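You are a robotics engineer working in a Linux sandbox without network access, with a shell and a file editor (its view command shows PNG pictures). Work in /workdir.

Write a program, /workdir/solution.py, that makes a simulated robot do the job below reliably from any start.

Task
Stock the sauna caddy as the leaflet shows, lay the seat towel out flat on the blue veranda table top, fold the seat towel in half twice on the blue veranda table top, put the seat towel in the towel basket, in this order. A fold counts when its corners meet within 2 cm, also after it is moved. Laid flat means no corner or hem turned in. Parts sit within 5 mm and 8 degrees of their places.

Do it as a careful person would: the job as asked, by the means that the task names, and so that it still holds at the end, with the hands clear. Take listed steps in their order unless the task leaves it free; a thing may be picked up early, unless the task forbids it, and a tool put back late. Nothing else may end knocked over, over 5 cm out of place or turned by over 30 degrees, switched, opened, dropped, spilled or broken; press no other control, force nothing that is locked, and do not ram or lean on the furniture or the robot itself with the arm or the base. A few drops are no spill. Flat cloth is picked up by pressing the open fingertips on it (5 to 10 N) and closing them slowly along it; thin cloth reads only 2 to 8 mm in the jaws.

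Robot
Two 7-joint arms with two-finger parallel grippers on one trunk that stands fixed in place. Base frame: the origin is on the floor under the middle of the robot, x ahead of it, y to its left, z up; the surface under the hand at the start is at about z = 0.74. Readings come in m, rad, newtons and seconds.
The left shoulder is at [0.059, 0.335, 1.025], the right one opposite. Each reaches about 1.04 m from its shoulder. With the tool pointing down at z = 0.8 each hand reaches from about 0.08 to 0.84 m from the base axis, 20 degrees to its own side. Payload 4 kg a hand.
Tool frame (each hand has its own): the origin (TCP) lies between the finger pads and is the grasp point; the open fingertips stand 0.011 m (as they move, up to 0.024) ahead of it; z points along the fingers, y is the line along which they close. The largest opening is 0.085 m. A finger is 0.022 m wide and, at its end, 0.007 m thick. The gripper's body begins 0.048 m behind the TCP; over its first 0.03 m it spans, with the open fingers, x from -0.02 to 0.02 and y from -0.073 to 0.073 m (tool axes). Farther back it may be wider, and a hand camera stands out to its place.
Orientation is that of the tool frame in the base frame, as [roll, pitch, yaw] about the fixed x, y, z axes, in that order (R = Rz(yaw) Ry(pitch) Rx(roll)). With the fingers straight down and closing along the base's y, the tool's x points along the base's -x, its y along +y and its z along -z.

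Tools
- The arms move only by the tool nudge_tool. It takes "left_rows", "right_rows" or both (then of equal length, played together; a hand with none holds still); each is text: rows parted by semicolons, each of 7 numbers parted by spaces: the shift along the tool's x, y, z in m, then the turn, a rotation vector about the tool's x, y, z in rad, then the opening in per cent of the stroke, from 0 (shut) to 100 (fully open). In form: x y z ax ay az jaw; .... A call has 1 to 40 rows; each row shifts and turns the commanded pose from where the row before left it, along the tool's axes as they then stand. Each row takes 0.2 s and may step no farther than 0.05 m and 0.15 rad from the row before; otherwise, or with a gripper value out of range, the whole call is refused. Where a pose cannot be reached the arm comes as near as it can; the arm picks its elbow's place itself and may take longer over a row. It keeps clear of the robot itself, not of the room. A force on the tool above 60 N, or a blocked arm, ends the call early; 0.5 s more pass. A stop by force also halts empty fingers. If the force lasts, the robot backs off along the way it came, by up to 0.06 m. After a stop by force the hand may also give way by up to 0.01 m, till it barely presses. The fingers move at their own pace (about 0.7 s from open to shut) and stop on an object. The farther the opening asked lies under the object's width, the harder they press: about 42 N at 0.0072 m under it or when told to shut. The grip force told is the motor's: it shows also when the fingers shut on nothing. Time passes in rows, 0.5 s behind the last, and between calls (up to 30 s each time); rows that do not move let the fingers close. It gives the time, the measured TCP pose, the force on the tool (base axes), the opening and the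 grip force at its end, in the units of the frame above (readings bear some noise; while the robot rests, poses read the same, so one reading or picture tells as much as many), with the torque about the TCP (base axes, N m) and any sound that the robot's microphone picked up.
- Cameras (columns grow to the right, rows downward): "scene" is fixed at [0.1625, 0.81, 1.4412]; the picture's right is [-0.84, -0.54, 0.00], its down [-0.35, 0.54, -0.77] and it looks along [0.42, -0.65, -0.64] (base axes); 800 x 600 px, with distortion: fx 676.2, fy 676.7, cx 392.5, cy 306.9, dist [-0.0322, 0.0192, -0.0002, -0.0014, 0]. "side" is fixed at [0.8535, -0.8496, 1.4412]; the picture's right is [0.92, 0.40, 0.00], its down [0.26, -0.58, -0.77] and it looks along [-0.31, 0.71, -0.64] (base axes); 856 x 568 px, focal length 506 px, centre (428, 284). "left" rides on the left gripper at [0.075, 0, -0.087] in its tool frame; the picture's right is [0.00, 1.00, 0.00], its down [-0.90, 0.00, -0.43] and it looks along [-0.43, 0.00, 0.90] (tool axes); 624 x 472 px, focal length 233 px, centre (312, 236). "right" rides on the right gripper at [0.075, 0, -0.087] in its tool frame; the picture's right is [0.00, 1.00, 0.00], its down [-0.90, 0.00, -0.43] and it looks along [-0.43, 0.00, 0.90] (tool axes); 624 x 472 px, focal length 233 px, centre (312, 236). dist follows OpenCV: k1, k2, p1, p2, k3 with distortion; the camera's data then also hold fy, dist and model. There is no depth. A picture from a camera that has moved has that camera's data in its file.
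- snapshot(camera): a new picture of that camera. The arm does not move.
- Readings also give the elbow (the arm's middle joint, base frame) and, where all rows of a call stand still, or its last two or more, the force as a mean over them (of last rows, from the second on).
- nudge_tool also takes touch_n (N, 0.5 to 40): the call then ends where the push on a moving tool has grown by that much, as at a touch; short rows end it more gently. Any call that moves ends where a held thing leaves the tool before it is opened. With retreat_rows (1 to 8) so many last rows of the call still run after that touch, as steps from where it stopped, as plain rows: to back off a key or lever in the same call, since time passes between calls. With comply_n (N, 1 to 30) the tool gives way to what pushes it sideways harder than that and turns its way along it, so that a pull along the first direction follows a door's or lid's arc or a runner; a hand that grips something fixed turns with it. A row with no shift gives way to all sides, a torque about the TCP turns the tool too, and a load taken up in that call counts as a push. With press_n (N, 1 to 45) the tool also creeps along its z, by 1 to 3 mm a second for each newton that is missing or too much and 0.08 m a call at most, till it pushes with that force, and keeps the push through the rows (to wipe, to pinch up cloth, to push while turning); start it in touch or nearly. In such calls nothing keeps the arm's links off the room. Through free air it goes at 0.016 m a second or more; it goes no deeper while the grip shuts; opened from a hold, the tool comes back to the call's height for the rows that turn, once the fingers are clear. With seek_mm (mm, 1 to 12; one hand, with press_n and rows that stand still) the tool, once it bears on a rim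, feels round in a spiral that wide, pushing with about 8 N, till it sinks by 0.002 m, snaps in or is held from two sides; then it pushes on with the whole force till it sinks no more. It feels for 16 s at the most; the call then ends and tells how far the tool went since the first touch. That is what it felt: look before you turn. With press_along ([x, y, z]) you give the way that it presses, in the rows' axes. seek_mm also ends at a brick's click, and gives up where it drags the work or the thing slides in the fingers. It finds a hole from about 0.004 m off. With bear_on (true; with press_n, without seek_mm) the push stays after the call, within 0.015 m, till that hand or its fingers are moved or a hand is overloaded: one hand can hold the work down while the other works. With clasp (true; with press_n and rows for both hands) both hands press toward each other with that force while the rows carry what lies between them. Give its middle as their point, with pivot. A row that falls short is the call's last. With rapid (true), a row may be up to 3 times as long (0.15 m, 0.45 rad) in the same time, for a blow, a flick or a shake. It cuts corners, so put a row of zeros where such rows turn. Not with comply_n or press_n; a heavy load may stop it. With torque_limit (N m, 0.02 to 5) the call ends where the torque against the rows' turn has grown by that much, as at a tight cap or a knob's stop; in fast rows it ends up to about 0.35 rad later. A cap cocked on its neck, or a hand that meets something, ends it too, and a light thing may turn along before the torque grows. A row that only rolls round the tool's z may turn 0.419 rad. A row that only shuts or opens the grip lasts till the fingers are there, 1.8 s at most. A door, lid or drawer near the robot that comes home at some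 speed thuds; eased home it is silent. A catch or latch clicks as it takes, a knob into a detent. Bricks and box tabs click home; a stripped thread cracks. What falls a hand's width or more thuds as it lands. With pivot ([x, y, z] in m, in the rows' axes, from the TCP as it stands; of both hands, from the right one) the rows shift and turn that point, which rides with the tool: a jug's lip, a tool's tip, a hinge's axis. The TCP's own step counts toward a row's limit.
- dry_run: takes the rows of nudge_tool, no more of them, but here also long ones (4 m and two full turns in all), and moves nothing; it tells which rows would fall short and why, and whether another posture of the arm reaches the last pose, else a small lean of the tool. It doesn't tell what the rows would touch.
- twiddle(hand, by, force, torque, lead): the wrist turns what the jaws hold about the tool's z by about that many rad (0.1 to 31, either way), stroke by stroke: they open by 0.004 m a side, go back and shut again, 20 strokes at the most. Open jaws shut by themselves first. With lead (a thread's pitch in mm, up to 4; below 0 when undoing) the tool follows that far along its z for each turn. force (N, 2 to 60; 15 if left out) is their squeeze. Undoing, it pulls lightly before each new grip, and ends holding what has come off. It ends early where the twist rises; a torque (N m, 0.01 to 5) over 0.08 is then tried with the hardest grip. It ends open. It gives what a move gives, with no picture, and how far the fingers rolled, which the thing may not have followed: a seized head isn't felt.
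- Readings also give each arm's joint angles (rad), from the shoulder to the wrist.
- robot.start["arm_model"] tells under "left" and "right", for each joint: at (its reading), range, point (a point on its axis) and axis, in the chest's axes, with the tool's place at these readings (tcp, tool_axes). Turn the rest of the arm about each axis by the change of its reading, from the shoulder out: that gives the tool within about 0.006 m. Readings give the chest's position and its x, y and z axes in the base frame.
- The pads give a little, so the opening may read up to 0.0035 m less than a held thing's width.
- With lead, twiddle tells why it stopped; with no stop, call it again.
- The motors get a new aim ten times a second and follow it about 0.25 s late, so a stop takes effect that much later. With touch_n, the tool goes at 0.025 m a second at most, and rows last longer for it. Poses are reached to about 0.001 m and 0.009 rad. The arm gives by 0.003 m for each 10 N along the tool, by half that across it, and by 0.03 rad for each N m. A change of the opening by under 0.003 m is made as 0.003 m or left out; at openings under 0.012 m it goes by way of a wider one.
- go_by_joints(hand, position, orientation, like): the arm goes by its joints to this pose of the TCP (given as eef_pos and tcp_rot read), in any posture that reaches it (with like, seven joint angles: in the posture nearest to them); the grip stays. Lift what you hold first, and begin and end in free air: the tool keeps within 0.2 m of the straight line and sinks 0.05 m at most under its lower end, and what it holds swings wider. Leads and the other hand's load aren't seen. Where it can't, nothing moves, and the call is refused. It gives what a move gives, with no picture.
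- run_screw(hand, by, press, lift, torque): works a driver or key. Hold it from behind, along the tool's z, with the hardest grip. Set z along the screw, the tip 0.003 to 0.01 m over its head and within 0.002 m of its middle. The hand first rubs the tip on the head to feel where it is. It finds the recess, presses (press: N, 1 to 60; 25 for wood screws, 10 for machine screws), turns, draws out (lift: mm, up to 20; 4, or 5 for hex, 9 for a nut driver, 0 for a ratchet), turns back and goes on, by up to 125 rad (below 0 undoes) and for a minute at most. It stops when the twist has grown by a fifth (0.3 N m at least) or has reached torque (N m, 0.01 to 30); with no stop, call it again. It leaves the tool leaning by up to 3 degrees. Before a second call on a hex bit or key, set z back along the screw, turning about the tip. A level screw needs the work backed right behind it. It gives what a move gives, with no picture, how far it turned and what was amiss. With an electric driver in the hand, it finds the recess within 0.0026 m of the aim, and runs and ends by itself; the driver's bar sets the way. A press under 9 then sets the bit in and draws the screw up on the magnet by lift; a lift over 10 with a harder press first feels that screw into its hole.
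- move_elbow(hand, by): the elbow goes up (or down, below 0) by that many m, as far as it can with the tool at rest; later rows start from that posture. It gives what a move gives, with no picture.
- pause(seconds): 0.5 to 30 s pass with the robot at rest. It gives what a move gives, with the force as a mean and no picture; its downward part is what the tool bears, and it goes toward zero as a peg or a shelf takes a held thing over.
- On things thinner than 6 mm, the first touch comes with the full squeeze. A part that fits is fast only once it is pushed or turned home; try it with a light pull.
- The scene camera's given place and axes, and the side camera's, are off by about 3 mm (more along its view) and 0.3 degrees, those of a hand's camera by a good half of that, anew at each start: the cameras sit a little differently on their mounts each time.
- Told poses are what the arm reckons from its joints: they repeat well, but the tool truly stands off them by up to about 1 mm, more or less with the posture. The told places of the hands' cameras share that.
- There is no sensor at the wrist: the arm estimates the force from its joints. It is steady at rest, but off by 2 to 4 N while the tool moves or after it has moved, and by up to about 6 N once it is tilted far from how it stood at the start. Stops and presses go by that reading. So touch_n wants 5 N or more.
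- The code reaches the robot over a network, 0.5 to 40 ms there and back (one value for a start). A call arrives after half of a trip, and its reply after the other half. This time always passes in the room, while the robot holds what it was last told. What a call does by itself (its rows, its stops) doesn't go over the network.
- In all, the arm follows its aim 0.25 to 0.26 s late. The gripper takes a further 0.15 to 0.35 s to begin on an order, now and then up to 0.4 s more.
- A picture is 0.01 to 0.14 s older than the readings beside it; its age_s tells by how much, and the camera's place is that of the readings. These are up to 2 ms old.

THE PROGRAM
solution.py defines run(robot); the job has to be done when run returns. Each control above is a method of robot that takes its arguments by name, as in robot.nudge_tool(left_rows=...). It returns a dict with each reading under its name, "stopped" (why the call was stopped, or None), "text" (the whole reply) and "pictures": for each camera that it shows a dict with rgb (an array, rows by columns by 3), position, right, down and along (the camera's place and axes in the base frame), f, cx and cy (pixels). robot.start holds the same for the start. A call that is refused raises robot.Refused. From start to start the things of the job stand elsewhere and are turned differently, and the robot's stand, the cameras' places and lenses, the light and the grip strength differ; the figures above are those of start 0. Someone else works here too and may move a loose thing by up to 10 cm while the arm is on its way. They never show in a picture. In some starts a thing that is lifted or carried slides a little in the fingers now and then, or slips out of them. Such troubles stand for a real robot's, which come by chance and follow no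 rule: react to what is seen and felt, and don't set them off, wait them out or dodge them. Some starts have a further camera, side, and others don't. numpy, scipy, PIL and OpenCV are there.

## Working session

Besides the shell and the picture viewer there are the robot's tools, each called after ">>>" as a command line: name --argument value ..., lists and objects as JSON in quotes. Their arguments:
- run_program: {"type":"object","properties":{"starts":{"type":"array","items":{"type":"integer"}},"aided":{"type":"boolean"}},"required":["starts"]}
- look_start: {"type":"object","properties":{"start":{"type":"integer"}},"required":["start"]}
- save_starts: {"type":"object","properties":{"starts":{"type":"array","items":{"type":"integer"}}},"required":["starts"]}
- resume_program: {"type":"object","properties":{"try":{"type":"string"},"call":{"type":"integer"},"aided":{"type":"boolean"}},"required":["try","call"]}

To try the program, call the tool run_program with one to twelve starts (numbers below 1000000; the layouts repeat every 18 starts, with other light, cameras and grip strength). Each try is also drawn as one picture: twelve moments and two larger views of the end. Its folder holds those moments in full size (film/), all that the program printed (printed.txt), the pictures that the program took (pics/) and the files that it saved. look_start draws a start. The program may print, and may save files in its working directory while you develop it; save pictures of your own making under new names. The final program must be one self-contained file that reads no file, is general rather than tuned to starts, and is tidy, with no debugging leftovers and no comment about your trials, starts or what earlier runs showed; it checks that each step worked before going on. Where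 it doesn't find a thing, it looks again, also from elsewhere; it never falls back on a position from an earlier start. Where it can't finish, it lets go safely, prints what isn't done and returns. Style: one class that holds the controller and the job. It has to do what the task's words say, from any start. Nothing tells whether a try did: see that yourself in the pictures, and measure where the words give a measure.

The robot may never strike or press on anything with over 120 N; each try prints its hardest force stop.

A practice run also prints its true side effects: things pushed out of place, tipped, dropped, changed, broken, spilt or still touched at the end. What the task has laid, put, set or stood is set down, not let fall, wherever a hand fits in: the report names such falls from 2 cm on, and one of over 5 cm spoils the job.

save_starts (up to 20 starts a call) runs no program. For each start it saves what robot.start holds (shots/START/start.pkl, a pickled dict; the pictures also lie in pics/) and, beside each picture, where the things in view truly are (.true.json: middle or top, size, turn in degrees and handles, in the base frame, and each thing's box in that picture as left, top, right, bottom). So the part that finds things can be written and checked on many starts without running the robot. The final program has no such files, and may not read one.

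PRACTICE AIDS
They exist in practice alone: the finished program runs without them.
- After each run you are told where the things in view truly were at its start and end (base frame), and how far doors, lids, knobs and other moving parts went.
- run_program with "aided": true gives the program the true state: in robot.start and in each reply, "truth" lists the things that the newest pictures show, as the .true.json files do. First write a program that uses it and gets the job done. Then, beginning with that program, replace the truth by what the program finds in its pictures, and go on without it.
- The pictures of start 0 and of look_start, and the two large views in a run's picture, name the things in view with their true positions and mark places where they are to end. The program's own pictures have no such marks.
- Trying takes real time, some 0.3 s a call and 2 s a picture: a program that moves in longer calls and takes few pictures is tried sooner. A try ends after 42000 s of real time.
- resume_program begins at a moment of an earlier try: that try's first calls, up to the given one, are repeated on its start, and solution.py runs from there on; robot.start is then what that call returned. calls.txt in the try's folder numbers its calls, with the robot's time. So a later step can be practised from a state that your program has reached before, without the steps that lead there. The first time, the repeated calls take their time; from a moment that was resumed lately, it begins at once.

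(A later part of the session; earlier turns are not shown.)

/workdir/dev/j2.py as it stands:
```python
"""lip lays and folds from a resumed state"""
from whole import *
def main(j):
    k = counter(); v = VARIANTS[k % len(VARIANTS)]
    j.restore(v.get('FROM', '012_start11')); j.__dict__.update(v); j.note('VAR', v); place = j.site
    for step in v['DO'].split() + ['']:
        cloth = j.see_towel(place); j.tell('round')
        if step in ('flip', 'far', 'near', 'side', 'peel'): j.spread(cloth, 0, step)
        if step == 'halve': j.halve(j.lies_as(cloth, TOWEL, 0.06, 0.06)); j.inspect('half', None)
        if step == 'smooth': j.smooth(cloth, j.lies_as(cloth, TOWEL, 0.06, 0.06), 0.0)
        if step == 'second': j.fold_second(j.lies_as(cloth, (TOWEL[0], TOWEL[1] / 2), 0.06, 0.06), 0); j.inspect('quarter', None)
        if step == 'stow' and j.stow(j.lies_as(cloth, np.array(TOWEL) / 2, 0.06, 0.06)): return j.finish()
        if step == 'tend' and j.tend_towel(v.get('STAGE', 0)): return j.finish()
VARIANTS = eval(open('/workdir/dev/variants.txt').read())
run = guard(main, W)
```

```bash
cd /workdir; ls; cat solution.py; ls dev; wc -l dev/core.py dev/whole.py; cat dev/whole.py
```

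```text
dev
lg.sh
pics
runs
shots
solution.py
start0
v
import sys; sys.path.insert(0, '/workdir/dev')
from j2 import run
__pycache__
air.py
al.py
av.py
both.py
c1.py
c2.py
cc.py
core.py
core_012.py
core_032.py
core_037.py
core_040.py
core_051.py
core_053.py
core_078.py
core_083.py
core_084.py
core_089.py
corn.py
count.txt
cp.py
crop.py
devjob.py
ex.py
f2.py
fake.py
geo.py
hp.py
hp2.py
hv.py
ir1.py
ir10.py
ir11.py
ir12.py
ir13.py
ir14.py
ir15.py
ir16.py
ir17.py
ir18.py
ir2.py
ir3.py
ir4.py
ir5.py
ir6.py
ir7.py
ir8.py
ir9.py
j1.py
j2.py
last.py
layouts.pkl
lays.py
lg.py
lib0.py
mb.py
mont.py
o2.py
part.py
pk.py
rd.py
res.py
rounds.py
sc.py
sc2.py
sidev.py
st.py
story.py
t1.py
t10.py
t11.py
t12.py
t13.py
t14.py
t15.py
t16.py
t17.py
t18.py
t19.py
t2.py
t3.py
t4.py
t5.py
t6.py
t7.py
t8.py
t9.py
ti.py
top.py
tw1.py
tw2.py
tw3.py
variants.txt
whole.py
wv.py
zoom.py
 1601 dev/core.py
   35 dev/whole.py
 1636 total
"""whole job with logs"""
from ex import *
import os
class W(R):
    LIMIT = 3600
    ROUNDS = 16; DEPTH = 0.046; SWEEP0 = ((0.004, 0.01), (0.05, 0.008)); SWEEP1 = ((0.012, 0.012), (0.034, 0.012)); SWEEP2 = ((0.004, 0.014), (0.004, 0.05))
    ASIDE = 0.006; OVER2 = -0.004; DIAG = 0.77; MARGIN = 0.06; INSET2 = 0.07; JPIN = 0.046; LOW = 0.0015; ARCH = (0.0,)
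    INSET0 = 0.019; CHEWS = 3; CHEW = (0.005, 0.009); MOST = 0.007; LAX = 0.002; LEAST = 0.0036; SINK = 0.065; RIDGE = 0.058; CUT = 0.01
    def closeup(s, hand, tip):
        s.look_down(hand, np.array(tip[:2]), 0.84)
    def inspect(s, tag, corners):
        c = s.true_corners(tag)
        if tag != 'flat':
            d = cdist(c, c) + np.eye(4)
            s.note('==', tag, spread(c) if tag == 'quarter' else np.sort(np.round(1000 * d.min(1)))[::2])
        s.note('AT', tag, s.robot.n)
        if tag == 'quarter' and corners is not None: s.closeup('left', corners[np.argmin(corners.sum(1))] + 0.02); s.park('left')
    def pinch(s, *a, **k):
        ok = super().pinch(*a, **k); s.save(); return ok
    def finish(s):
        s.look_down('right', s.basket[:2], 0.95); c = s.true_corners('stowed'); t = s.truth()
        s.closeup('right', s.basket[:2] + 0.1 * heading(s.basket[2] - bearing(TOWEL))); s.park('right')
        way = unit(c.mean(0)[:2] - t['centre'][:2])
        s.note('== stowed', spread(c), 'dir', round(np.degrees(wrap(bearing(way) - s.basket[2] + bearing(TOWEL)))), 'centre', np.round(1000 * within(s.basket, t['centre'][:2])))
def main(j):
    k = counter()
    j.__dict__.update(v := dict(MARGIN=(0.06, 0.07)[k % 2])); j.note('VAR', v)
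    j.home('right')
    ok = j.stock_caddy(); j.note('STOCKED', ok)
    j.park('left')
    if ok and j.find_site():
        done = j.tend_towel()
        if done: j.finish()
        print('done', done)
run = guard(main, W)
```

```bash
cd /workdir/dev; sed -n 1,330p core.py
```

```text
"""Stock the sauna caddy, then spread the seat towel, fold it twice and put it in its basket."""
import re
from collections import namedtuple
from itertools import product

import cv2
import numpy as np
from scipy.optimize import least_squares
from scipy.spatial.distance import cdist
from scipy.spatial.transform import Rotation

TABLE = 0.74
STROKE = 0.085
UP = np.array([0.0, 0.0, 1.0])
SIDE = {"left": 1.0, "right": -1.0}
OTHER = {"left": "right", "right": "left"}
SHOULDER = {"left": np.array([0.06, 0.335, 1.025]), "right": np.array([0.06, -0.335, 1.025])}
UPPER_ARM, FOREARM = 0.421, 0.314
POSTURE = [-0.2, 0.35, -0.5, 1.45, 0.2, 1.4, 2.4]

# A hand's pose. At yaw 0 the fingers close along y and the camera is on the robot's side;
# pitch leans the fingers away from the camera, roll leans them to the left.
Pose = namedtuple("Pose", "x y z yaw pitch roll gap", defaults=(0.0, 0.0, STROKE))

# Where both hands hold the towel: their middle, the fingertips' height over the table, the direction
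# from the right hand to the left one, their distance, and how far the fingers lean forward across that line.
Hold = namedtuple("Hold", "x y lift angle span tilt", defaults=(0.0,))

# A round part: its outline as (radius, height) from the foot up, the colour of each stretch of the
# outline and of the top, the height of the fingertips on it, and its hole in the caddy's axes.
Part = namedtuple("Part", "name outline colours tips hole")
CAN = ((0.024, 0), (0.0265, 0.004), (0.0265, 0.083), (0.024, 0.092))
BOTTLE = ((0.017, 0), (0.017, 0.033), (0.017, 0.055), (0.017, 0.063), (0.0105, 0.074), (0.0115, 0.077), (0.0115, 0.09))
POT = ((0.0205, 0), (0.0205, 0.04), (0.021, 0.041), (0.021, 0.052))
SOAP = ((0.022, 0), (0.023, 0.002), (0.023, 0.034), (0.0215, 0.036))
BRUSH = ((0.0225, 0), (0.0225, 0.015), (0.024, 0.017), (0.024, 0.03), (0.011, 0.037), (0.011, 0.052),
         (0.0155, 0.054), (0.0155, 0.062), (0.012, 0.066))
PARTS = (  # in the leaflet's order
    Part("first can", CAN, (None, "red", None, "metal"), 0.05, (-0.035, 0.12)),
    Part("second can", CAN, (None, "red", None, "metal"), 0.05, (0.035, 0.12)),
    Part("green bottle", BOTTLE, ("green", None, "green", "green", None, "black", "black"), 0.036, (0.035, 0.043)),
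    Part("brown bottle", BOTTLE, ("brown", None, "brown", "brown", None, "black", "black"), 0.036, (-0.035, 0.043)),
    Part("balm pot", POT, ("white", None, "blue", "blue"), 0.026, (0.035, -0.034)),
    Part("grey bottle", BOTTLE, ("grey", None, "grey", "grey", None, "black", "black"), 0.036, (-0.035, -0.034)),
    Part("soap", SOAP, (None, "yellow", None, "yellow"), 0.0215, (-0.035, -0.111)),
    Part("brush", BRUSH, (None,) + ("wood",) * 8, 0.0215, (0.035, -0.111)),
)
CADDY_SIZE = (0.144, 0.32)
CADDY_TOP = TABLE + 0.022
CADDY_FLOOR = TABLE + 0.008
HOLE_PLAY = 0.0015
TALLEST = TABLE + 0.1
LEAFLET = (0.181, 0.42, 0.265)  # depth, width and height of the leaning sheet
BASKET = (0.275, 0.225, 0.04)
TABLE_DEPTH = 0.69
CROSSBAR = 0.19  # how far forward the bar reaches on which the arms stand
TOWEL = (0.43, 0.33)
STRIPE_PITCH = 0.068
CELL = 0.0015  # the grain of the towel's maps
LEAN = 0.5  # how far the fingers lean forward as they let a pinch go, so that it unfolds outward
LAYER = 0.0024
LIP = 0.018  # how much of a hem stands between the fingers once it is turned up
PAGE_TURN = np.array([(-12, 0), (-8, 0), (-4, 0), (0, 0), (3, 0), (6, 4), (9, 8), (12, 12), (15, 12), (18, 11.5), (21, 11), (21, 11)]) / 1000
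PIN = 0.072  # how far inside a tip the cloth is pinned for ironing
SKIM = 0.004  # how far over the cloth the ironing finger passes
HEAPED, SMOOTHED, HALVED, QUARTERED, STOWED = range(5)
SQUARE = np.array([(-0.5, -0.5), (0.5, -0.5), (0.5, 0.5), (-0.5, 0.5)])

# Cloth as seen from above: its outline (counter-clockwise) and area, a map of its red stripes with the
# place of that map's first cell, and whether the picture's border cuts it.
Cloth = namedtuple("Cloth", "outline area origin red cut")

# A hem as a polyline with the cloth on its left, the length of cloth that hangs from it, and how whole it looks.
Hem = namedtuple("Hem", "line drop merit")

# The holds of a lay: where the cloth is taken, lifted, drawn down, and left.
Lay = namedtuple("Lay", "grip up down off")

# Colours as the middle and the spread of log(red / green), log(blue / green) and log(brightness).
COLOURS = {
    "table": ((-0.42, 0.26, -0.7), (0.14, 0.09, 0.6)), "black": ((0.06, -0.03, -1.45), (0.14, 0.12, 0.4)),
    "blue": ((-0.42, 0.41, -0.22), (0.15, 0.09, 0.25)), "brown": ((0.37, -0.28, -1.2), (0.14, 0.2, 0.4)),
    "green": ((-0.53, -0.42, -1.1), (0.16, 0.18, 0.45)), "grey": ((-0.02, 0.03, -0.8), (0.09, 0.08, 0.35)),
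    "metal": ((0.32, -0.3, -0.55), (0.18, 0.24, 0.35)), "red": ((1.1, 0.27, -0.7), (0.35, 0.16, 0.4)),
    "white": ((0.02, -0.03, -0.45), (0.08, 0.08, 0.45)), "wood": ((0.33, -0.5, -0.3), (0.08, 0.11, 0.4)),
    "yellow": ((0.07, -0.52, -0.2), (0.09, 0.2, 0.3)),
}


def spin(angle):
    """The matrix that turns plane vectors by an angle."""
    c, s = np.cos(angle), np.sin(angle)
    return np.array([[c, -s], [s, c]])


def heading(angle):
    return np.stack([np.cos(angle), np.sin(angle)], -1)


def bearing(vector):
    return np.arctan2(vector[1], vector[0])


def wrap(angle):
    return (angle + np.pi) % (2 * np.pi) - np.pi


def unit(vectors):
    return vectors / np.maximum(np.linalg.norm(vectors, axis=-1, keepdims=True), 1e-12)


def raised(points, z):
    """Plane points as space points at a height."""
    points = np.asarray(points, float)
    return np.concatenate([points, np.broadcast_to(z, points.shape[:-1])[..., None]], -1)


def tool_axes(pose):
    return Rotation.from_euler("ZYX", [pose.yaw, -pose.pitch, pose.roll]).as_matrix() * [-1, 1, -1]


def row_text(start, poses):
    """The rows that lead a tool from a start (place and axes) through some poses."""
    frames = [start] + [(np.array(pose[:3]), tool_axes(pose)) for pose in poses]
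    steps = [np.r_[(place - last_place) @ last_axes, Rotation.from_matrix(last_axes.T @ axes).as_rotvec()]
             for (last_place, last_axes), (place, axes) in zip(frames, frames[1:])]
    return "; ".join(" ".join(f"{value:.5f}" for value in step) + f" {100 * np.clip(pose.gap / STROKE, 0, 1):.1f}"
                     for step, pose in zip(steps, poses))


def tip_reach(gap):
    """How far the fingertips stand ahead of the grasp point."""
    return np.sqrt(0.057 ** 2 - (max(gap, 0.0) / 2 - 0.005) ** 2) - 0.0325


def hand_boxes(gap):
    """The hand as boxes (low corner, high corner) in the tool's axes; the first six are the fingers."""
    tip, half = tip_reach(gap), max(gap, 0.0) / 2
    finger = [((-0.011, half, tip - 0.042), (0.011, half + 0.015, tip)),
              ((-0.02, half + 0.004, tip - 0.062), (0.02, half + 0.034, tip - 0.04)),
              ((-0.02, 0.0, -0.1), (0.02, 0.058 + half / 3, -0.048))]
    mirrored = [((a[0], -b[1], a[2]), (b[0], -a[1], b[2])) for a, b in finger]
    body = [((-0.058, -0.025, -0.12), (0.0, 0.025, -0.079)), ((-0.04, -0.04, -0.2), (0.04, 0.04, -0.098)),
            ((0.066, -0.016, -0.115), (0.102, 0.016, -0.079)), ((0.0, -0.047, -0.175), (0.082, 0.047, -0.132))]
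    return np.array(finger + mirrored + body)


def box_points(boxes, spacing):
    """Points that fill boxes, corners included."""
    clouds = []
    for low, high in boxes:
        ticks = [np.linspace(a, b, 2 + int((b - a) / spacing)) for a, b in zip(low, high)]
        clouds.append(np.stack(np.meshgrid(*ticks), -1).reshape(-1, 3))
    return np.vstack(clouds)


def radius(part):
    return max(r for r, _ in part.outline)


def height(part):
    return part.outline[-1][1]


def project(view, points):
    """Pixels (column, row) of space points."""
    local = (points - view["origin"]) @ view["axes"].T
    return view["centre"] + view["f"] * local[..., :2] / np.maximum(local[..., 2:], 1e-3)


def on_plane(view, pixels, z):
    """Where the sight lines through pixels meet a level plane."""
    rays = raised((np.asarray(pixels, float) - view["centre"]) / view["f"], 1.0) @ view["axes"]
    return (view["origin"] + rays * (z - view["origin"][2]) / rays[..., 2:])[..., :2]


def sample(image, pixels):
    """An image's values at pixels; zero outside it."""
    flat = np.ascontiguousarray(pixels, np.float32).reshape(-1, 2)
    rows = -(-len(flat) // 1024)
    grid = np.resize(flat, (rows, 1024, 2))
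    values = cv2.remap(image, grid, None, cv2.INTER_LINEAR, borderMode=cv2.BORDER_CONSTANT)
    return values.reshape(rows * 1024, -1)[:len(flat)].reshape(pixels.shape[:-1] + image.shape[2:])


def plane_grid(low, high, cell):
    """Plane points whose first index runs along x and whose second along y."""
    return np.stack(np.meshgrid(np.arange(low[0], high[0], cell), np.arange(low[1], high[1], cell), indexing="ij"), -1)


def remounted(view, mount):
    """The view with its camera shifted and turned on its mount."""
    told_origin, told_axes = view["told"]
    return dict(view, origin=told_origin + mount[:3] @ told_axes,
                axes=Rotation.from_rotvec(mount[3:]).as_matrix() @ told_axes)


def image_normals(view, points, tangents):
    """Pixels of points on an edge, and the edge's normals in the picture."""
    pixels = project(view, points)
    along = unit(project(view, points + 1e-4 * tangents) - pixels)
    return pixels, along[:, ::-1] * [-1, 1]


def caddy_edges():
    """Points on the edges of the caddy's top, and tangents that have the wood on their left."""
    points, tangents = [], []
    corners = np.array([(-1, -1), (1, -1), (1, 1), (-1, 1)]) * CADDY_SIZE / 2
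    for a, b in zip(corners, np.roll(corners, -1, 0)):
        shares = np.linspace(0.04, 0.96, int(np.linalg.norm(b - a) / 0.008))[:, None]
        points.append(a + shares * (b - a))
        tangents.append(unit(b - a) + 0 * shares)
    angles = np.linspace(0, 2 * np.pi, 24, endpoint=False)
    for part in PARTS:
        points.append(part.hole + (radius(part) + HOLE_PLAY) * heading(angles))
        tangents.append(heading(angles - np.pi / 2))
    return np.vstack(points), np.vstack(tangents)


def placed(frame, points):
    """Points given in the axes of a frame (x, y, yaw), in the base frame."""
    return frame[:2] + np.asarray(points) @ spin(frame[2]).T


def within(frame, points):
    """Points of the base frame in the axes of a frame."""
    return (np.asarray(points) - frame[:2]) @ spin(frame[2])


def part_contour(part, foot, axis, eye):
    """The edges of a part that show from an eye point: points and tangents."""
    r, h = np.array(part.outline).T
    toward = eye - foot
    across = toward - axis * (toward @ axis)
    u = unit(across + 1e-9 * np.cross(axis, [0.3, 0.5, 0.8]))
    v = np.cross(axis, u)
    points, tangents = [], []
    angles = np.linspace(0, 2 * np.pi, 40, endpoint=False)[:, None]
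    ring, round_ring = np.cos(angles) * u + np.sin(angles) * v, np.cos(angles) * v - np.sin(angles) * u
    slopes = np.arctan2(np.diff(r), np.diff(h))
    for i in range(len(r)):
        if i in (0, len(r) - 1) or slopes[i - 1] - slopes[i] > 0.2:
            points.append(foot + h[i] * axis + r[i] * ring)
            tangents.append(round_ring)
    for i in np.flatnonzero((np.abs(slopes) < 0.05) & (np.diff(h) > 0.005)):
        if np.linalg.norm(across) > r[i]:
            graze = np.arccos(r[i] / np.linalg.norm(across))
            levels = np.arange(h[i] + 0.002, h[i + 1], 0.004)[:, None]
            for angle in (graze, -graze):
                points.append(foot + levels * axis + r[i] * (np.cos(angle) * u + np.sin(angle) * v))
                tangents.append(axis + 0 * levels)
    points, tangents = np.vstack(points), np.vstack(tangents)
    sight = points[:, None] - foot + np.linspace(0.001, 0.1, 50)[:, None] * unit(eye - points)[:, None]
    level = sight @ axis
    spread = np.linalg.norm(sight - level[..., None] * axis, axis=-1)
    shown = ~np.any(spread < np.interp(level, h, r, left=0, right=0) - 0.0004, axis=1)
    return points[shown], tangents[shown]


def likeness(view, colour):
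    """How much each pixel looks like a colour rather than like the table or anything else (0 to 1)."""
    def density(name):
        middle, spread = np.float32(COLOURS[name])
        return np.exp(-0.5 * np.sum(((view["tint"] - middle) / spread) ** 2, axis=-1))

    if colour not in view:
        view[colour] = density(colour) / (density(colour) + (colour != "table") * density("table") + 0.05)
    return view[colour]


def part_skin(part):
    """Spots on a part: colour, radius, angle from the viewer's side, height, outward and upward normal."""
    spots = [(part.colours[-1], 0.65 * part.outline[-1][0], angle, height(part), 0.0, 1.0) for angle in range(6)]
    for (r0, h0), (r1, h1), colour in zip(part.outline, part.outline[1:], part.colours):
        length = np.hypot(r1 - r0, h1 - h0)
        for share in ((0.5,) if length < 0.02 else (0.2, 0.5, 0.8)) if colour else ():
            spots += [(colour, r0 + share * (r1 - r0), angle, h0 + share * (h1 - h0), (h1 - h0) / length, (r0 - r1) / length)
                      for angle in (-0.8, 0.0, 0.8)]
    return spots


def colour_match(views, part, feet):
    """How well the pictures show a part's colours where it would stand on each of the feet (0 to 1)."""
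    total, weights = 0.0, 0.0
    for view in views:
        toward = view["origin"] - feet
        azimuth, toward = np.arctan2(toward[..., 1], toward[..., 0]), unit(toward)
        for colour, r, angle, h, outward, upward in part_skin(part):
            out = heading(azimuth + angle)
            pixels = project(view, feet + raised(r * out, h))
            facing = np.maximum(np.sum(raised(outward * out, upward) * toward, axis=-1) - 0.15, 0)
            weight = facing * sample(view["free"], pixels) * (0.3 if colour in ("black", "metal") else 1.0)
            weight = weight * (sample(view["rgb"], pixels).min(-1) < 0.8)  # glare tells nothing
            total, weights = total + weight * sample(likeness(view, colour), pixels), weights + weight
    return (total + 0.3) / (weights + 1.0)


def ring_match(views, part, grid, cell):
    """How well the pictures show a part's top and widest rim as circles round each point of a grid."""
    total, weights = 0.0, 0.0
    for r, h in {part.outline[-1], max(part.outline)}:
        patch = plane_grid((-20 * cell,) * 2, (20.5 * cell,) * 2, cell)
        ring = np.exp(-0.5 * ((np.linalg.norm(patch, axis=-1) - r) / (0.6 * cell)) ** 2)
        ring, double = np.float32(ring / ring.sum()), np.float32(2 * np.arctan2(patch[..., 1], patch[..., 0]))
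        for view in views:
            pixels = project(view, raised(grid, TABLE + h))
            gx, gy = np.gradient(sample(view["soft"], pixels), axis=(0, 1))
            free = sample(view["free"], pixels)
            scale = free / (np.sum(gx * gx + gy * gy, axis=-1) + 0.03 ** 2)
            total = total + (cv2.filter2D(scale * np.sum(gx * gx - gy * gy, axis=-1), -1, ring * np.cos(double))
                             + cv2.filter2D(scale * np.sum(2 * gx * gy, axis=-1), -1, ring * np.sin(double)))
            weights = weights + cv2.filter2D(free, -1, ring)
    return total / (weights + 1.0)


def peaks(image, count, spacing):
    """Indices of an image's highest local maxima."""
    image = np.float32(image)
    found = np.argwhere(image == cv2.dilate(image, np.ones((2 * spacing + 1,) * 2, np.uint8)))
    return tuple(found[np.argsort(-image[tuple(found.T)])[:count]].T)


def edge_support(view, points, tangents, shifts):
    """How much of an outline, moved by each of the shifts, lies on the picture's edges, and how much is in view."""
    _, normals = image_normals(view, points, tangents)
    pixels = project(view, points + shifts[:, None])
    gx, gy = sample(view["gx"], pixels), sample(view["gy"], pixels)
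    across = np.linalg.norm(gx * normals[:, :1] + gy * normals[:, 1:], axis=-1)
    along = np.linalg.norm(gx * normals[:, 1:] - gy * normals[:, :1], axis=-1)
    strength = np.maximum(across - along, 0)
```

```bash
cd /workdir/dev; sed -n 330,700p core.py
```

```text
    strength = np.maximum(across - along, 0)
    free = sample(view["free"], pixels)
    return np.mean(free * strength / (strength + 0.04), axis=1), free.mean(1)


def locate_part(views, part, foot, span):
    """Lay an upright part's outline on the pictures' edges, up to a span from a foot. Returns foot and support."""
    for reach, cell in ((span, max(span / 12, 0.001)), (max(span / 10, 0.001), 0.00025)):
        shifts = raised(plane_grid((-reach, -reach), (reach + cell / 2,) * 2, cell).reshape(-1, 2), 0.0)
        on_edges, in_view = np.sum([edge_support(view, *part_contour(part, foot, UP, view["origin"]), shifts)
                                    for view in views], axis=0)
        support = on_edges / np.maximum(in_view, 0.4 * len(views))
        foot = foot + shifts[np.argmax(support)]
    return foot, support.max()


def rim(corners, count):
    """Points along a flat outline's sides, away from its corners, and directions that lead inward."""
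    points, inward = [], []
    for a, b, c in zip(corners, np.roll(corners, -1, 0), np.roll(corners, -2, 0)):
        shares = np.linspace(0.12, 0.88, count)[:, None]
        points.append(a + shares * (b - a))
        inward.append(unit(c - b) + 0 * shares)
    return np.vstack(points), np.vstack(inward)


def fit_outline(views, shade, corners, low, high):
    """The frame (x, y, yaw) between two bounds in which a light rectangle stands out best, and how well."""
    points, inward = rim(np.array(corners), 6)
    images = [shade(view["soft"]) for view in views]
    for cell in (0.012, 0.004, 0.0015):
        shifts = raised(plane_grid(low, high, cell).reshape(-1, 1, 2), 0.0)
        best = (-1.0, None)
        for yaw in np.arange(low[2], high[2], 5 * cell):
            turn = Rotation.from_rotvec(yaw * UP).as_matrix()
            total, weights = 0.0, 0.0
            for view, image in zip(views, images):
                inner, outer = (project(view, shifts + (points + way * (cell + 0.001) * inward) @ turn.T) for way in (1, -1))
                free = sample(view["free"], inner) * sample(view["free"], outer)
                total = total + np.sum(free * np.tanh(10 * (sample(image, inner) - sample(image, outer))), axis=1)
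                weights = weights + free.sum(1)
            merit = total / (weights + 3.0 * len(views))
            if merit.max() > best[0]:
                best = merit.max(), np.r_[shifts[np.argmax(merit), 0, :2], yaw]
        low, high = (best[1] + way * cell * np.array([1.2, 1.2, 6]) for way in (-1, 1))
    return best[1], best[0]


def find_leaflet(views):
    depth, width, top = LEAFLET
    corners = [(0, -width / 2, TABLE), (depth, -width / 2, TABLE + top), (depth, width / 2, TABLE + top), (0, width / 2, TABLE)]
    return fit_outline(views, lambda soft: soft.min(-1), corners, (0.5, -0.1, -0.4), (0.95, 0.7, 0.4))


def find_basket(views, low=(0.3, -0.65, -0.8), high=(0.8, -0.1, 0.8)):
    corners = np.array([(-0.5, -0.5, 1), (0.5, -0.5, 1), (0.5, 0.5, 1), (-0.5, 0.5, 1)]) * BASKET + TABLE * UP
    return fit_outline(views, lambda soft: soft[..., 0] - 0.5 * soft[..., 2], corners, low, high)


def warmth(view, grid, z=TABLE + 0.003):
    """For the points of a level grid: log(red / blue), log(red / green), red, and whether they are in view."""
    pixels = project(view, raised(grid, z))
    red, green, blue = np.moveaxis(np.log(sample(view["rgb"], pixels) + 0.02), -1, 0)
    return cv2.GaussianBlur(red - blue, (0, 0), 0.8), red - green, np.exp(red), sample(view["free"], pixels) > 0.5


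def table_front(view):
    """The x of the table's front edge, or None if too little of it shows."""
    grid = plane_grid((0.1, -0.4), (0.7, 0.4), 0.003)
    warm, _, _, shown = warmth(view, grid)
    blue = cv2.morphologyEx(np.uint8(shown & (warm < np.percentile(warm[shown], 8) + 0.3)), cv2.MORPH_OPEN, np.ones((9, 9)))
    first = blue.argmax(0)
    edge = grid[first[(first > 3) & shown[first - 3, np.arange(len(first))]], 0, 0]
    return np.percentile(edge, 30) if len(edge) > 40 else None


def map_cloth(view, grid, clear):
    """The largest red-striped thing that lies on the clear part of the blue table, or None."""
    warm, redness, light, shown = warmth(view, grid)
    clear = clear & shown
    table = np.percentile(warm[clear], 20) if clear.any() else 0.0
    other = clear & (warm > table + 0.35)
    if other.sum() < 3000:
        return None
    lit = light > 0.38 * np.percentile(light[other], 95)  # the table is warm too where it lies in deep shadow
    mask = np.uint8(clear & lit & (warm > 0.4 * table + 0.6 * np.median(warm[other & lit])))
    mask = cv2.morphologyEx(cv2.morphologyEx(mask, cv2.MORPH_CLOSE, np.ones((3, 3))), cv2.MORPH_OPEN, np.ones((2, 2)))
    stripes = redness > np.median(redness[other & lit]) + 0.35
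    contours = cv2.findContours(mask, cv2.RETR_EXTERNAL, cv2.CHAIN_APPROX_NONE)[0]
    for contour in sorted(contours, key=cv2.contourArea, reverse=True)[:3]:
        mask = cv2.drawContours(np.zeros_like(mask), [contour], 0, 1, cv2.FILLED)
        if np.sum(mask & stripes) > 100:
            return Cloth(grid[0, 0] + contour[:, 0, ::-1] * CELL, mask.sum() * CELL ** 2, grid[0, 0],
                         np.float32(mask & stripes), np.any(cv2.dilate(mask, np.ones((7, 7))) & ~shown))
    return None


def spaced(outline, step):
    """A closed outline's points at equal steps."""
    closed = np.vstack([outline, outline[:1]])
    way = np.r_[0, np.cumsum(np.linalg.norm(np.diff(closed, axis=0), axis=1))]
    ticks = np.arange(0, way[-1], step)
    return np.stack([np.interp(ticks, way, column) for column in closed.T], -1)


def vertices(outline, play):
    """The corners of the polygon that follows an outline within some play."""
    return cv2.approxPolyDP(np.float32(outline), play, True)[:, 0].astype(float)


def leftward(vector):
    return unit(vector)[..., ::-1] * [-1, 1]


def red_along(cloth, line, depths):
    """For points along a polyline with the cloth on its left: whether red lies at any of some depths inside."""
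    length = np.linalg.norm(np.diff(line, axis=0), axis=1).sum()
    probes = spaced(line, 0.002)[:int(length / 0.002) + 1, None] + np.array(depths)[:, None] * leftward(line[-1] - line[0])
    return sample(cloth.red, ((probes - cloth.origin) / CELL)[..., ::-1]).max(1) > 0.5


def leg(cloth, point, reach):
    """The way from a point of the outline to the one that lies a reach farther along it (or back, below 0)."""
    onward = np.roll(cloth.outline, -np.linalg.norm(cloth.outline - point, axis=1).argmin(), 0)[::int(np.sign(reach))]
    return onward[np.argmax(np.linalg.norm(onward - point, axis=1) > abs(reach))] - point


def bluntness(cloth, point, reaches):
    """How far the outline is from a square corner with straight legs at a point (rad)."""
    ahead, behind = (np.array([bearing(leg(cloth, point, way * reach)) for reach in reaches]) for way in (1, -1))
    return np.abs(wrap(behind[:, None] - ahead - np.pi / 2)).max()


def find_hems(cloth):
    """Stretches of the outline that look like hems; the stripes run along the short hems and across the long ones."""
    corners = vertices(cloth.outline, 0.003)
    blunt = np.array([min(bluntness(cloth, corner, (0.025, 0.06)), 1.0) for corner in corners])
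    hems = []
    for first in range(len(corners)):
        for count in range(2, min(len(corners), 10) + 1):
            chosen = (first + np.arange(count)) % len(corners)
            line = corners[chosen]
            chord = np.linalg.norm(line[-1] - line[0])
            if not 0.235 < chord < TOWEL[0] + 0.025 or np.any(unit(np.diff(line, axis=0)) @ unit(line[-1] - line[0]) < 0.7):
                continue
            flaws = 0.15 * blunt[chosen[[0, -1]]].sum() + 2 * np.abs((line - line[0]) @ leftward(line[-1] - line[0])).max()
            lined = red_along(cloth, line, np.arange(0.001, 0.022, 0.002)).mean()
            crossings = 0.002 * np.diff(np.flatnonzero(np.diff(np.int8(red_along(cloth, line, (0.012, 0.014)))) > 0))
            if lined > 0.8 and chord < TOWEL[1] + 0.025:
                hems.append(Hem(line, TOWEL[0], chord / TOWEL[1] - flaws - (1 - lined)))
            elif chord > 0.8 * TOWEL[0] and np.sum(np.abs(crossings - STRIPE_PITCH) < 0.007) >= 4:
                hems.append(Hem(line, TOWEL[1], chord / TOWEL[0] - flaws))
    return hems


def find_corners(cloth):
    """Places where the outline shows one of the towel's own corners, and the way from each into the cloth."""
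    found = []
    for point in vertices(cloth.outline, 0.003):
        ahead, behind = leg(cloth, point, 0.035), leg(cloth, point, -0.035)
        lined = [red_along(cloth, point + np.array(line), np.arange(0.001, 0.022, 0.002)).mean()
                 for line in ((0.15 * ahead, ahead), (behind, 0.15 * behind))]
        if bluntness(cloth, point, (0.018, 0.035)) < 0.45 and max(lined) > 0.85 and min(lined) < 0.7:
            found.append((point, unit(unit(ahead) + unit(behind))))
    return found


def find_tip(cloth, direction):
    """The outline's farthest point in a direction, and the way from there into the cloth."""
    tip = cloth.outline[np.argmax(cloth.outline @ direction)]
    ahead, behind = bearing(leg(cloth, tip, 0.035)), bearing(leg(cloth, tip, -0.035))
    return tip, heading(ahead + (behind - ahead) % (2 * np.pi) / 2)


def fit_sheet(cloth):
    """The four corners of straight sides laid along the outline, and how far the outline strays from them."""
    points = spaced(cloth.outline, 0.003)
    corners = cv2.boxPoints(cv2.minAreaRect(np.float32(points))).astype(float)
    for _ in range(3):
        normals = leftward(np.roll(corners, -1, 0) - corners)
        nearest = np.abs(np.sum((points[:, None] - corners) * normals, axis=-1)).argmin(1)
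        if np.bincount(nearest, minlength=4).min() < 5:
            break
        lines = np.array([cv2.fitLine(np.float32(1000 * points[nearest == side]), cv2.DIST_L1, 0, 0.01, 0.01)[:, 0]
                          for side in range(4)])
        normals = leftward(lines[:, :2])
        levels = np.sum(normals * lines[:, 2:], axis=1) / 1000
        corners = np.array([np.linalg.lstsq(normals[[side - 1, side]], levels[[side - 1, side]], rcond=None)[0]
                            for side in range(4)])
    strays = np.linalg.norm(spaced(corners, 0.002)[:, None] - points, axis=-1)
    return corners, max(strays.min(0).max(), strays.min(1).max())


def edges(corners, way):
    """A sheet's rear and front edge along a way, each from its right end to its left one."""
    pairs = np.split(corners[np.argsort(corners @ way)], 2)
    return np.array([pair[np.argsort(pair @ leftward(way))] for pair in pairs])


def inset(edge, distance):
    """The point of an edge at a distance from its start, or from its end if the distance is below 0."""
    return edge[int(distance < 0)] + distance * unit(edge[1] - edge[0])


def plan_tow(start, way, end, along, least_x):
    """A bent path that brings a towed sheet from pointing one way to pointing along another: points, and the sheet's turns."""
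    shares = np.linspace(0, 1, 25)[:, None]
    best = (np.inf, None)
    for reach, slip in product(np.arange(0.0, 0.35, 0.01), np.arange(0.4, 1.15, 0.1)):
        points = (1 - shares) ** 2 * start + 2 * shares * (1 - shares) * (end - reach * along @ spin(-slip)) + shares ** 2 * end
        turns = [0.0]
        for step in np.diff(points, axis=0):
            turns.append(turns[-1] + step @ leftward(way @ spin(-turns[-1])) / 0.2)
        miss = wrap(bearing(way) + turns[-1] - bearing(along))
        cost = miss ** 2 + 0.03 * slip ** 2 + 100 * max(0.0, min(least_x, start[0]) - points[:, 0].min()) ** 2
        if cost < best[0]:
            best = cost, (points, turns)
    return best[1]


def hold_between(left, right):
    """The hold whose fingertips are at two points, given as x, y and height over the table."""
    return Hold(*(left + right) / 2, np.pi / 2 + wrap(bearing(left - right) - np.pi / 2), np.linalg.norm(left - right))


def forward(hold):
    return heading(hold.angle - np.pi / 2)


def wrist(pose):
    return pose[:3] - 0.31 * tool_axes(pose)[:, 2]


def forearm(hand, pose):
    """Points along a forearm whose elbow is up."""
    arm = wrist(pose) - SHOULDER[hand]
    span = np.linalg.norm(arm)
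    along = min((span ** 2 + UPPER_ARM ** 2 - FOREARM ** 2) / (2 * span), UPPER_ARM)
    elbow = along * unit(arm) + np.sqrt(UPPER_ARM ** 2 - along ** 2) * unit(np.cross(arm, np.cross(UP, arm)))
    return SHOULDER[hand] + np.linspace(elbow, arm, 20)


def shifted(hold, step, rise=0.0):
    return hold._replace(x=hold.x + step[0], y=hold.y + step[1], lift=hold.lift + rise)


class SaunaJob:
    """The controller of both arms and the job that they do."""

    def __init__(self, robot):
        self.robot = robot
        self.state = robot.start
        self.mount = {hand: np.zeros(6) for hand in SIDE}
        self.goal = {hand: Pose(0, 0, 0, 0.0) for hand in SIDE}
        for hand in SIDE:
            self.resync(hand)
        self.caddy = None
        self.leaflet = None
        self.basket = None
        self.front = None
        self.site = None
        self.hold = None
        self.twist = {}
        self.last_lay = None
        self.stalled = 0
        self.loose = {}
        self.stocked = []

    # ---- arms ----

    def tool(self, hand):
        """The measured place and axes of a tool."""
        return (np.array(self.state[hand + "_eef_pos"]),
                Rotation.from_euler("xyz", self.state[hand + "_tcp_rot"]).as_matrix())

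    def width(self, hand):
        return self.state[hand + "_gripper_width"]

    def resync(self, hand):
        """Take the measured pose as the hand's goal."""
        place, axes = self.tool(hand)
        yaw, pitch, roll = Rotation.from_matrix(axes * [-1, 1, -1]).as_euler("ZYX")
        old = self.goal[hand]
        self.goal[hand] = Pose(*place, old.yaw + wrap(yaw - old.yaw), -pitch, roll, old.gap)

    def move(self, paths, pace=0.045, rest=0, stroking=False, **options):
        """Lead each hand of `paths` through its list of poses. Returns whether they arrived.

        Hands that are stroking go on when the robot stops them because cloth has slid off their fingers."""
        at = {hand: self.tool(hand) for hand in paths}
        rows = [{hand: Pose(*at[hand][0], *self.goal[hand][3:]) for hand in paths}]
        for leg in zip(*paths.values()):
            begin, change = rows[-1], {hand: np.subtract(end, rows[-1][hand]) for hand, end in zip(paths, leg)}
            count = int(np.ceil(max(max(np.linalg.norm(way[:3]) / pace, np.linalg.norm(way[3:6]) / 0.12, 1) for way in change.values())))
            rows += [{hand: Pose(*(begin[hand] + share * change[hand]))._replace(gap=end.gap) for hand, end in zip(paths, leg)}
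                     for share in np.arange(1, count + 1) / count]
        self.goal.update(rows[-1])
        rows = rows[1:] + rows[-1:] * rest
        while rows:
            texts = {hand + "_rows": row_text(at[hand], [row[hand] for row in rows[:40]]) for hand in paths}
            self.state = self.robot.nudge_tool(**texts, **options)
            slid = stroking and re.search(r"row (\d+).*left the tool", self.state["stopped"] or "")
            if slid:
                at, rows = {hand: self.tool(hand) for hand in paths}, rows[max(int(slid[1]) - 1, 1):]
            elif self.state["stopped"] or "out of reach" in self.state["text"]:
                break
            else:
                at, rows = {hand: (pose[:3], tool_axes(pose)) for hand, pose in rows[:40][-1].items()}, rows[40:]
        arrived = not (rows and self.state["stopped"])
        for hand in paths:
            (place, axes), goal = self.tool(hand), self.goal[hand]
            miss = np.linalg.norm(place - goal[:3])
            if self.state["stopped"] or miss > 0.01 or Rotation.from_matrix(axes.T @ tool_axes(goal)).magnitude() > 0.025:
                self.resync(hand)
            arrived = arrived and miss < 0.015
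        return arrived

    def go(self, hand, *poses, **options):
        return self.move({hand: poses}, **options)

    def rise(self, hand, z):
        if self.goal[hand].z < z:
            self.go(hand, self.goal[hand]._replace(z=z))

    def set_gap(self, hand, gap, rest=1):
        """Move only the fingers."""
        self.goal[hand] = self.goal[hand]._replace(gap=gap)
        row = f"0 0 0 0 0 0 {100 * np.clip(gap / STROKE, 0, 1):.1f}"
        self.state = self.robot.nudge_tool(**{hand + "_rows": "; ".join([row] * (1 + rest))})

    def wrist_yaw(self, hand, place, yaw):
        """The turn equal to yaw that the wrist can reach at a place, and how far it is from the wrist's ends."""
        azimuth = bearing(np.subtract(place[:2], SHOULDER[hand][:2]))
        wound = (SIDE[hand] * (yaw - azimuth) + 0.3) % (2 * np.pi) - 0.3
        return azimuth + SIDE[hand] * wound, min(wound - 0.12, 5.45 - wound)

    def spare_reach(self, hand, pose):
        """How far a pose lies inside what the arm's length and the wrist's bend allow."""
        arm = wrist(pose) - SHOULDER[hand]
        span = np.linalg.norm(arm)
        slant = np.arccos(np.clip((span ** 2 + FOREARM ** 2 - UPPER_ARM ** 2) / (2 * span * FOREARM), -1, 1))
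        return min(0.728 - span, span - 0.245, 0.2 * (1.95 + slant - np.arccos(arm @ tool_axes(pose)[:, 2] / span)))

    def park_pose(self, hand):
        return Pose(0.4, 0.3 * SIDE[hand], 1.12, 0.2 * SIDE[hand], gap=self.goal[hand].gap)

    def home(self, hand):
        """Go to the parking place in the usual posture."""
        pose = self.park_pose(hand)
        self.rise(hand, 1.05)
        self.state = self.robot.go_by_joints(hand=hand, position=list(pose[:3]), like=POSTURE,
                                             orientation=Rotation.from_matrix(tool_axes(pose)).as_euler("xyz").tolist())
        self.goal[hand] = pose
        self.resync(hand)

    # ---- pictures ----

    def look(self, hand):
        """A picture from a hand's camera, with its gradients and a mask of what the fingers leave free."""
        picture = self.robot.snapshot(camera=hand)["pictures"][hand]
        return self.make_view(hand, picture, self.tool(hand), self.width(hand))

    def make_view(self, hand, picture, tool, gap):
        rgb = np.asarray(picture["rgb"], np.float32) / 255
        told = np.array(picture["position"]), np.array([picture[key] for key in ("right", "down", "along")])
        view = remounted(dict(hand=hand, rgb=rgb, told=told, f=picture["f"], tool=tool,
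                              centre=np.array([picture["cx"], picture["cy"]]) - 0.5), self.mount[hand])
        soft = view["soft"] = cv2.GaussianBlur(np.sqrt(rgb), (0, 0), 0.7)
        view["gx"], view["gy"] = (cv2.Sobel(soft, cv2.CV_32F, *order) / 8 for order in ((1, 0), (0, 1)))
        logs = np.log(soft ** 2 + 0.02)
        view["tint"] = np.dstack([logs[..., 0] - logs[..., 1], logs[..., 2] - logs[..., 1], logs.max(-1)])
```

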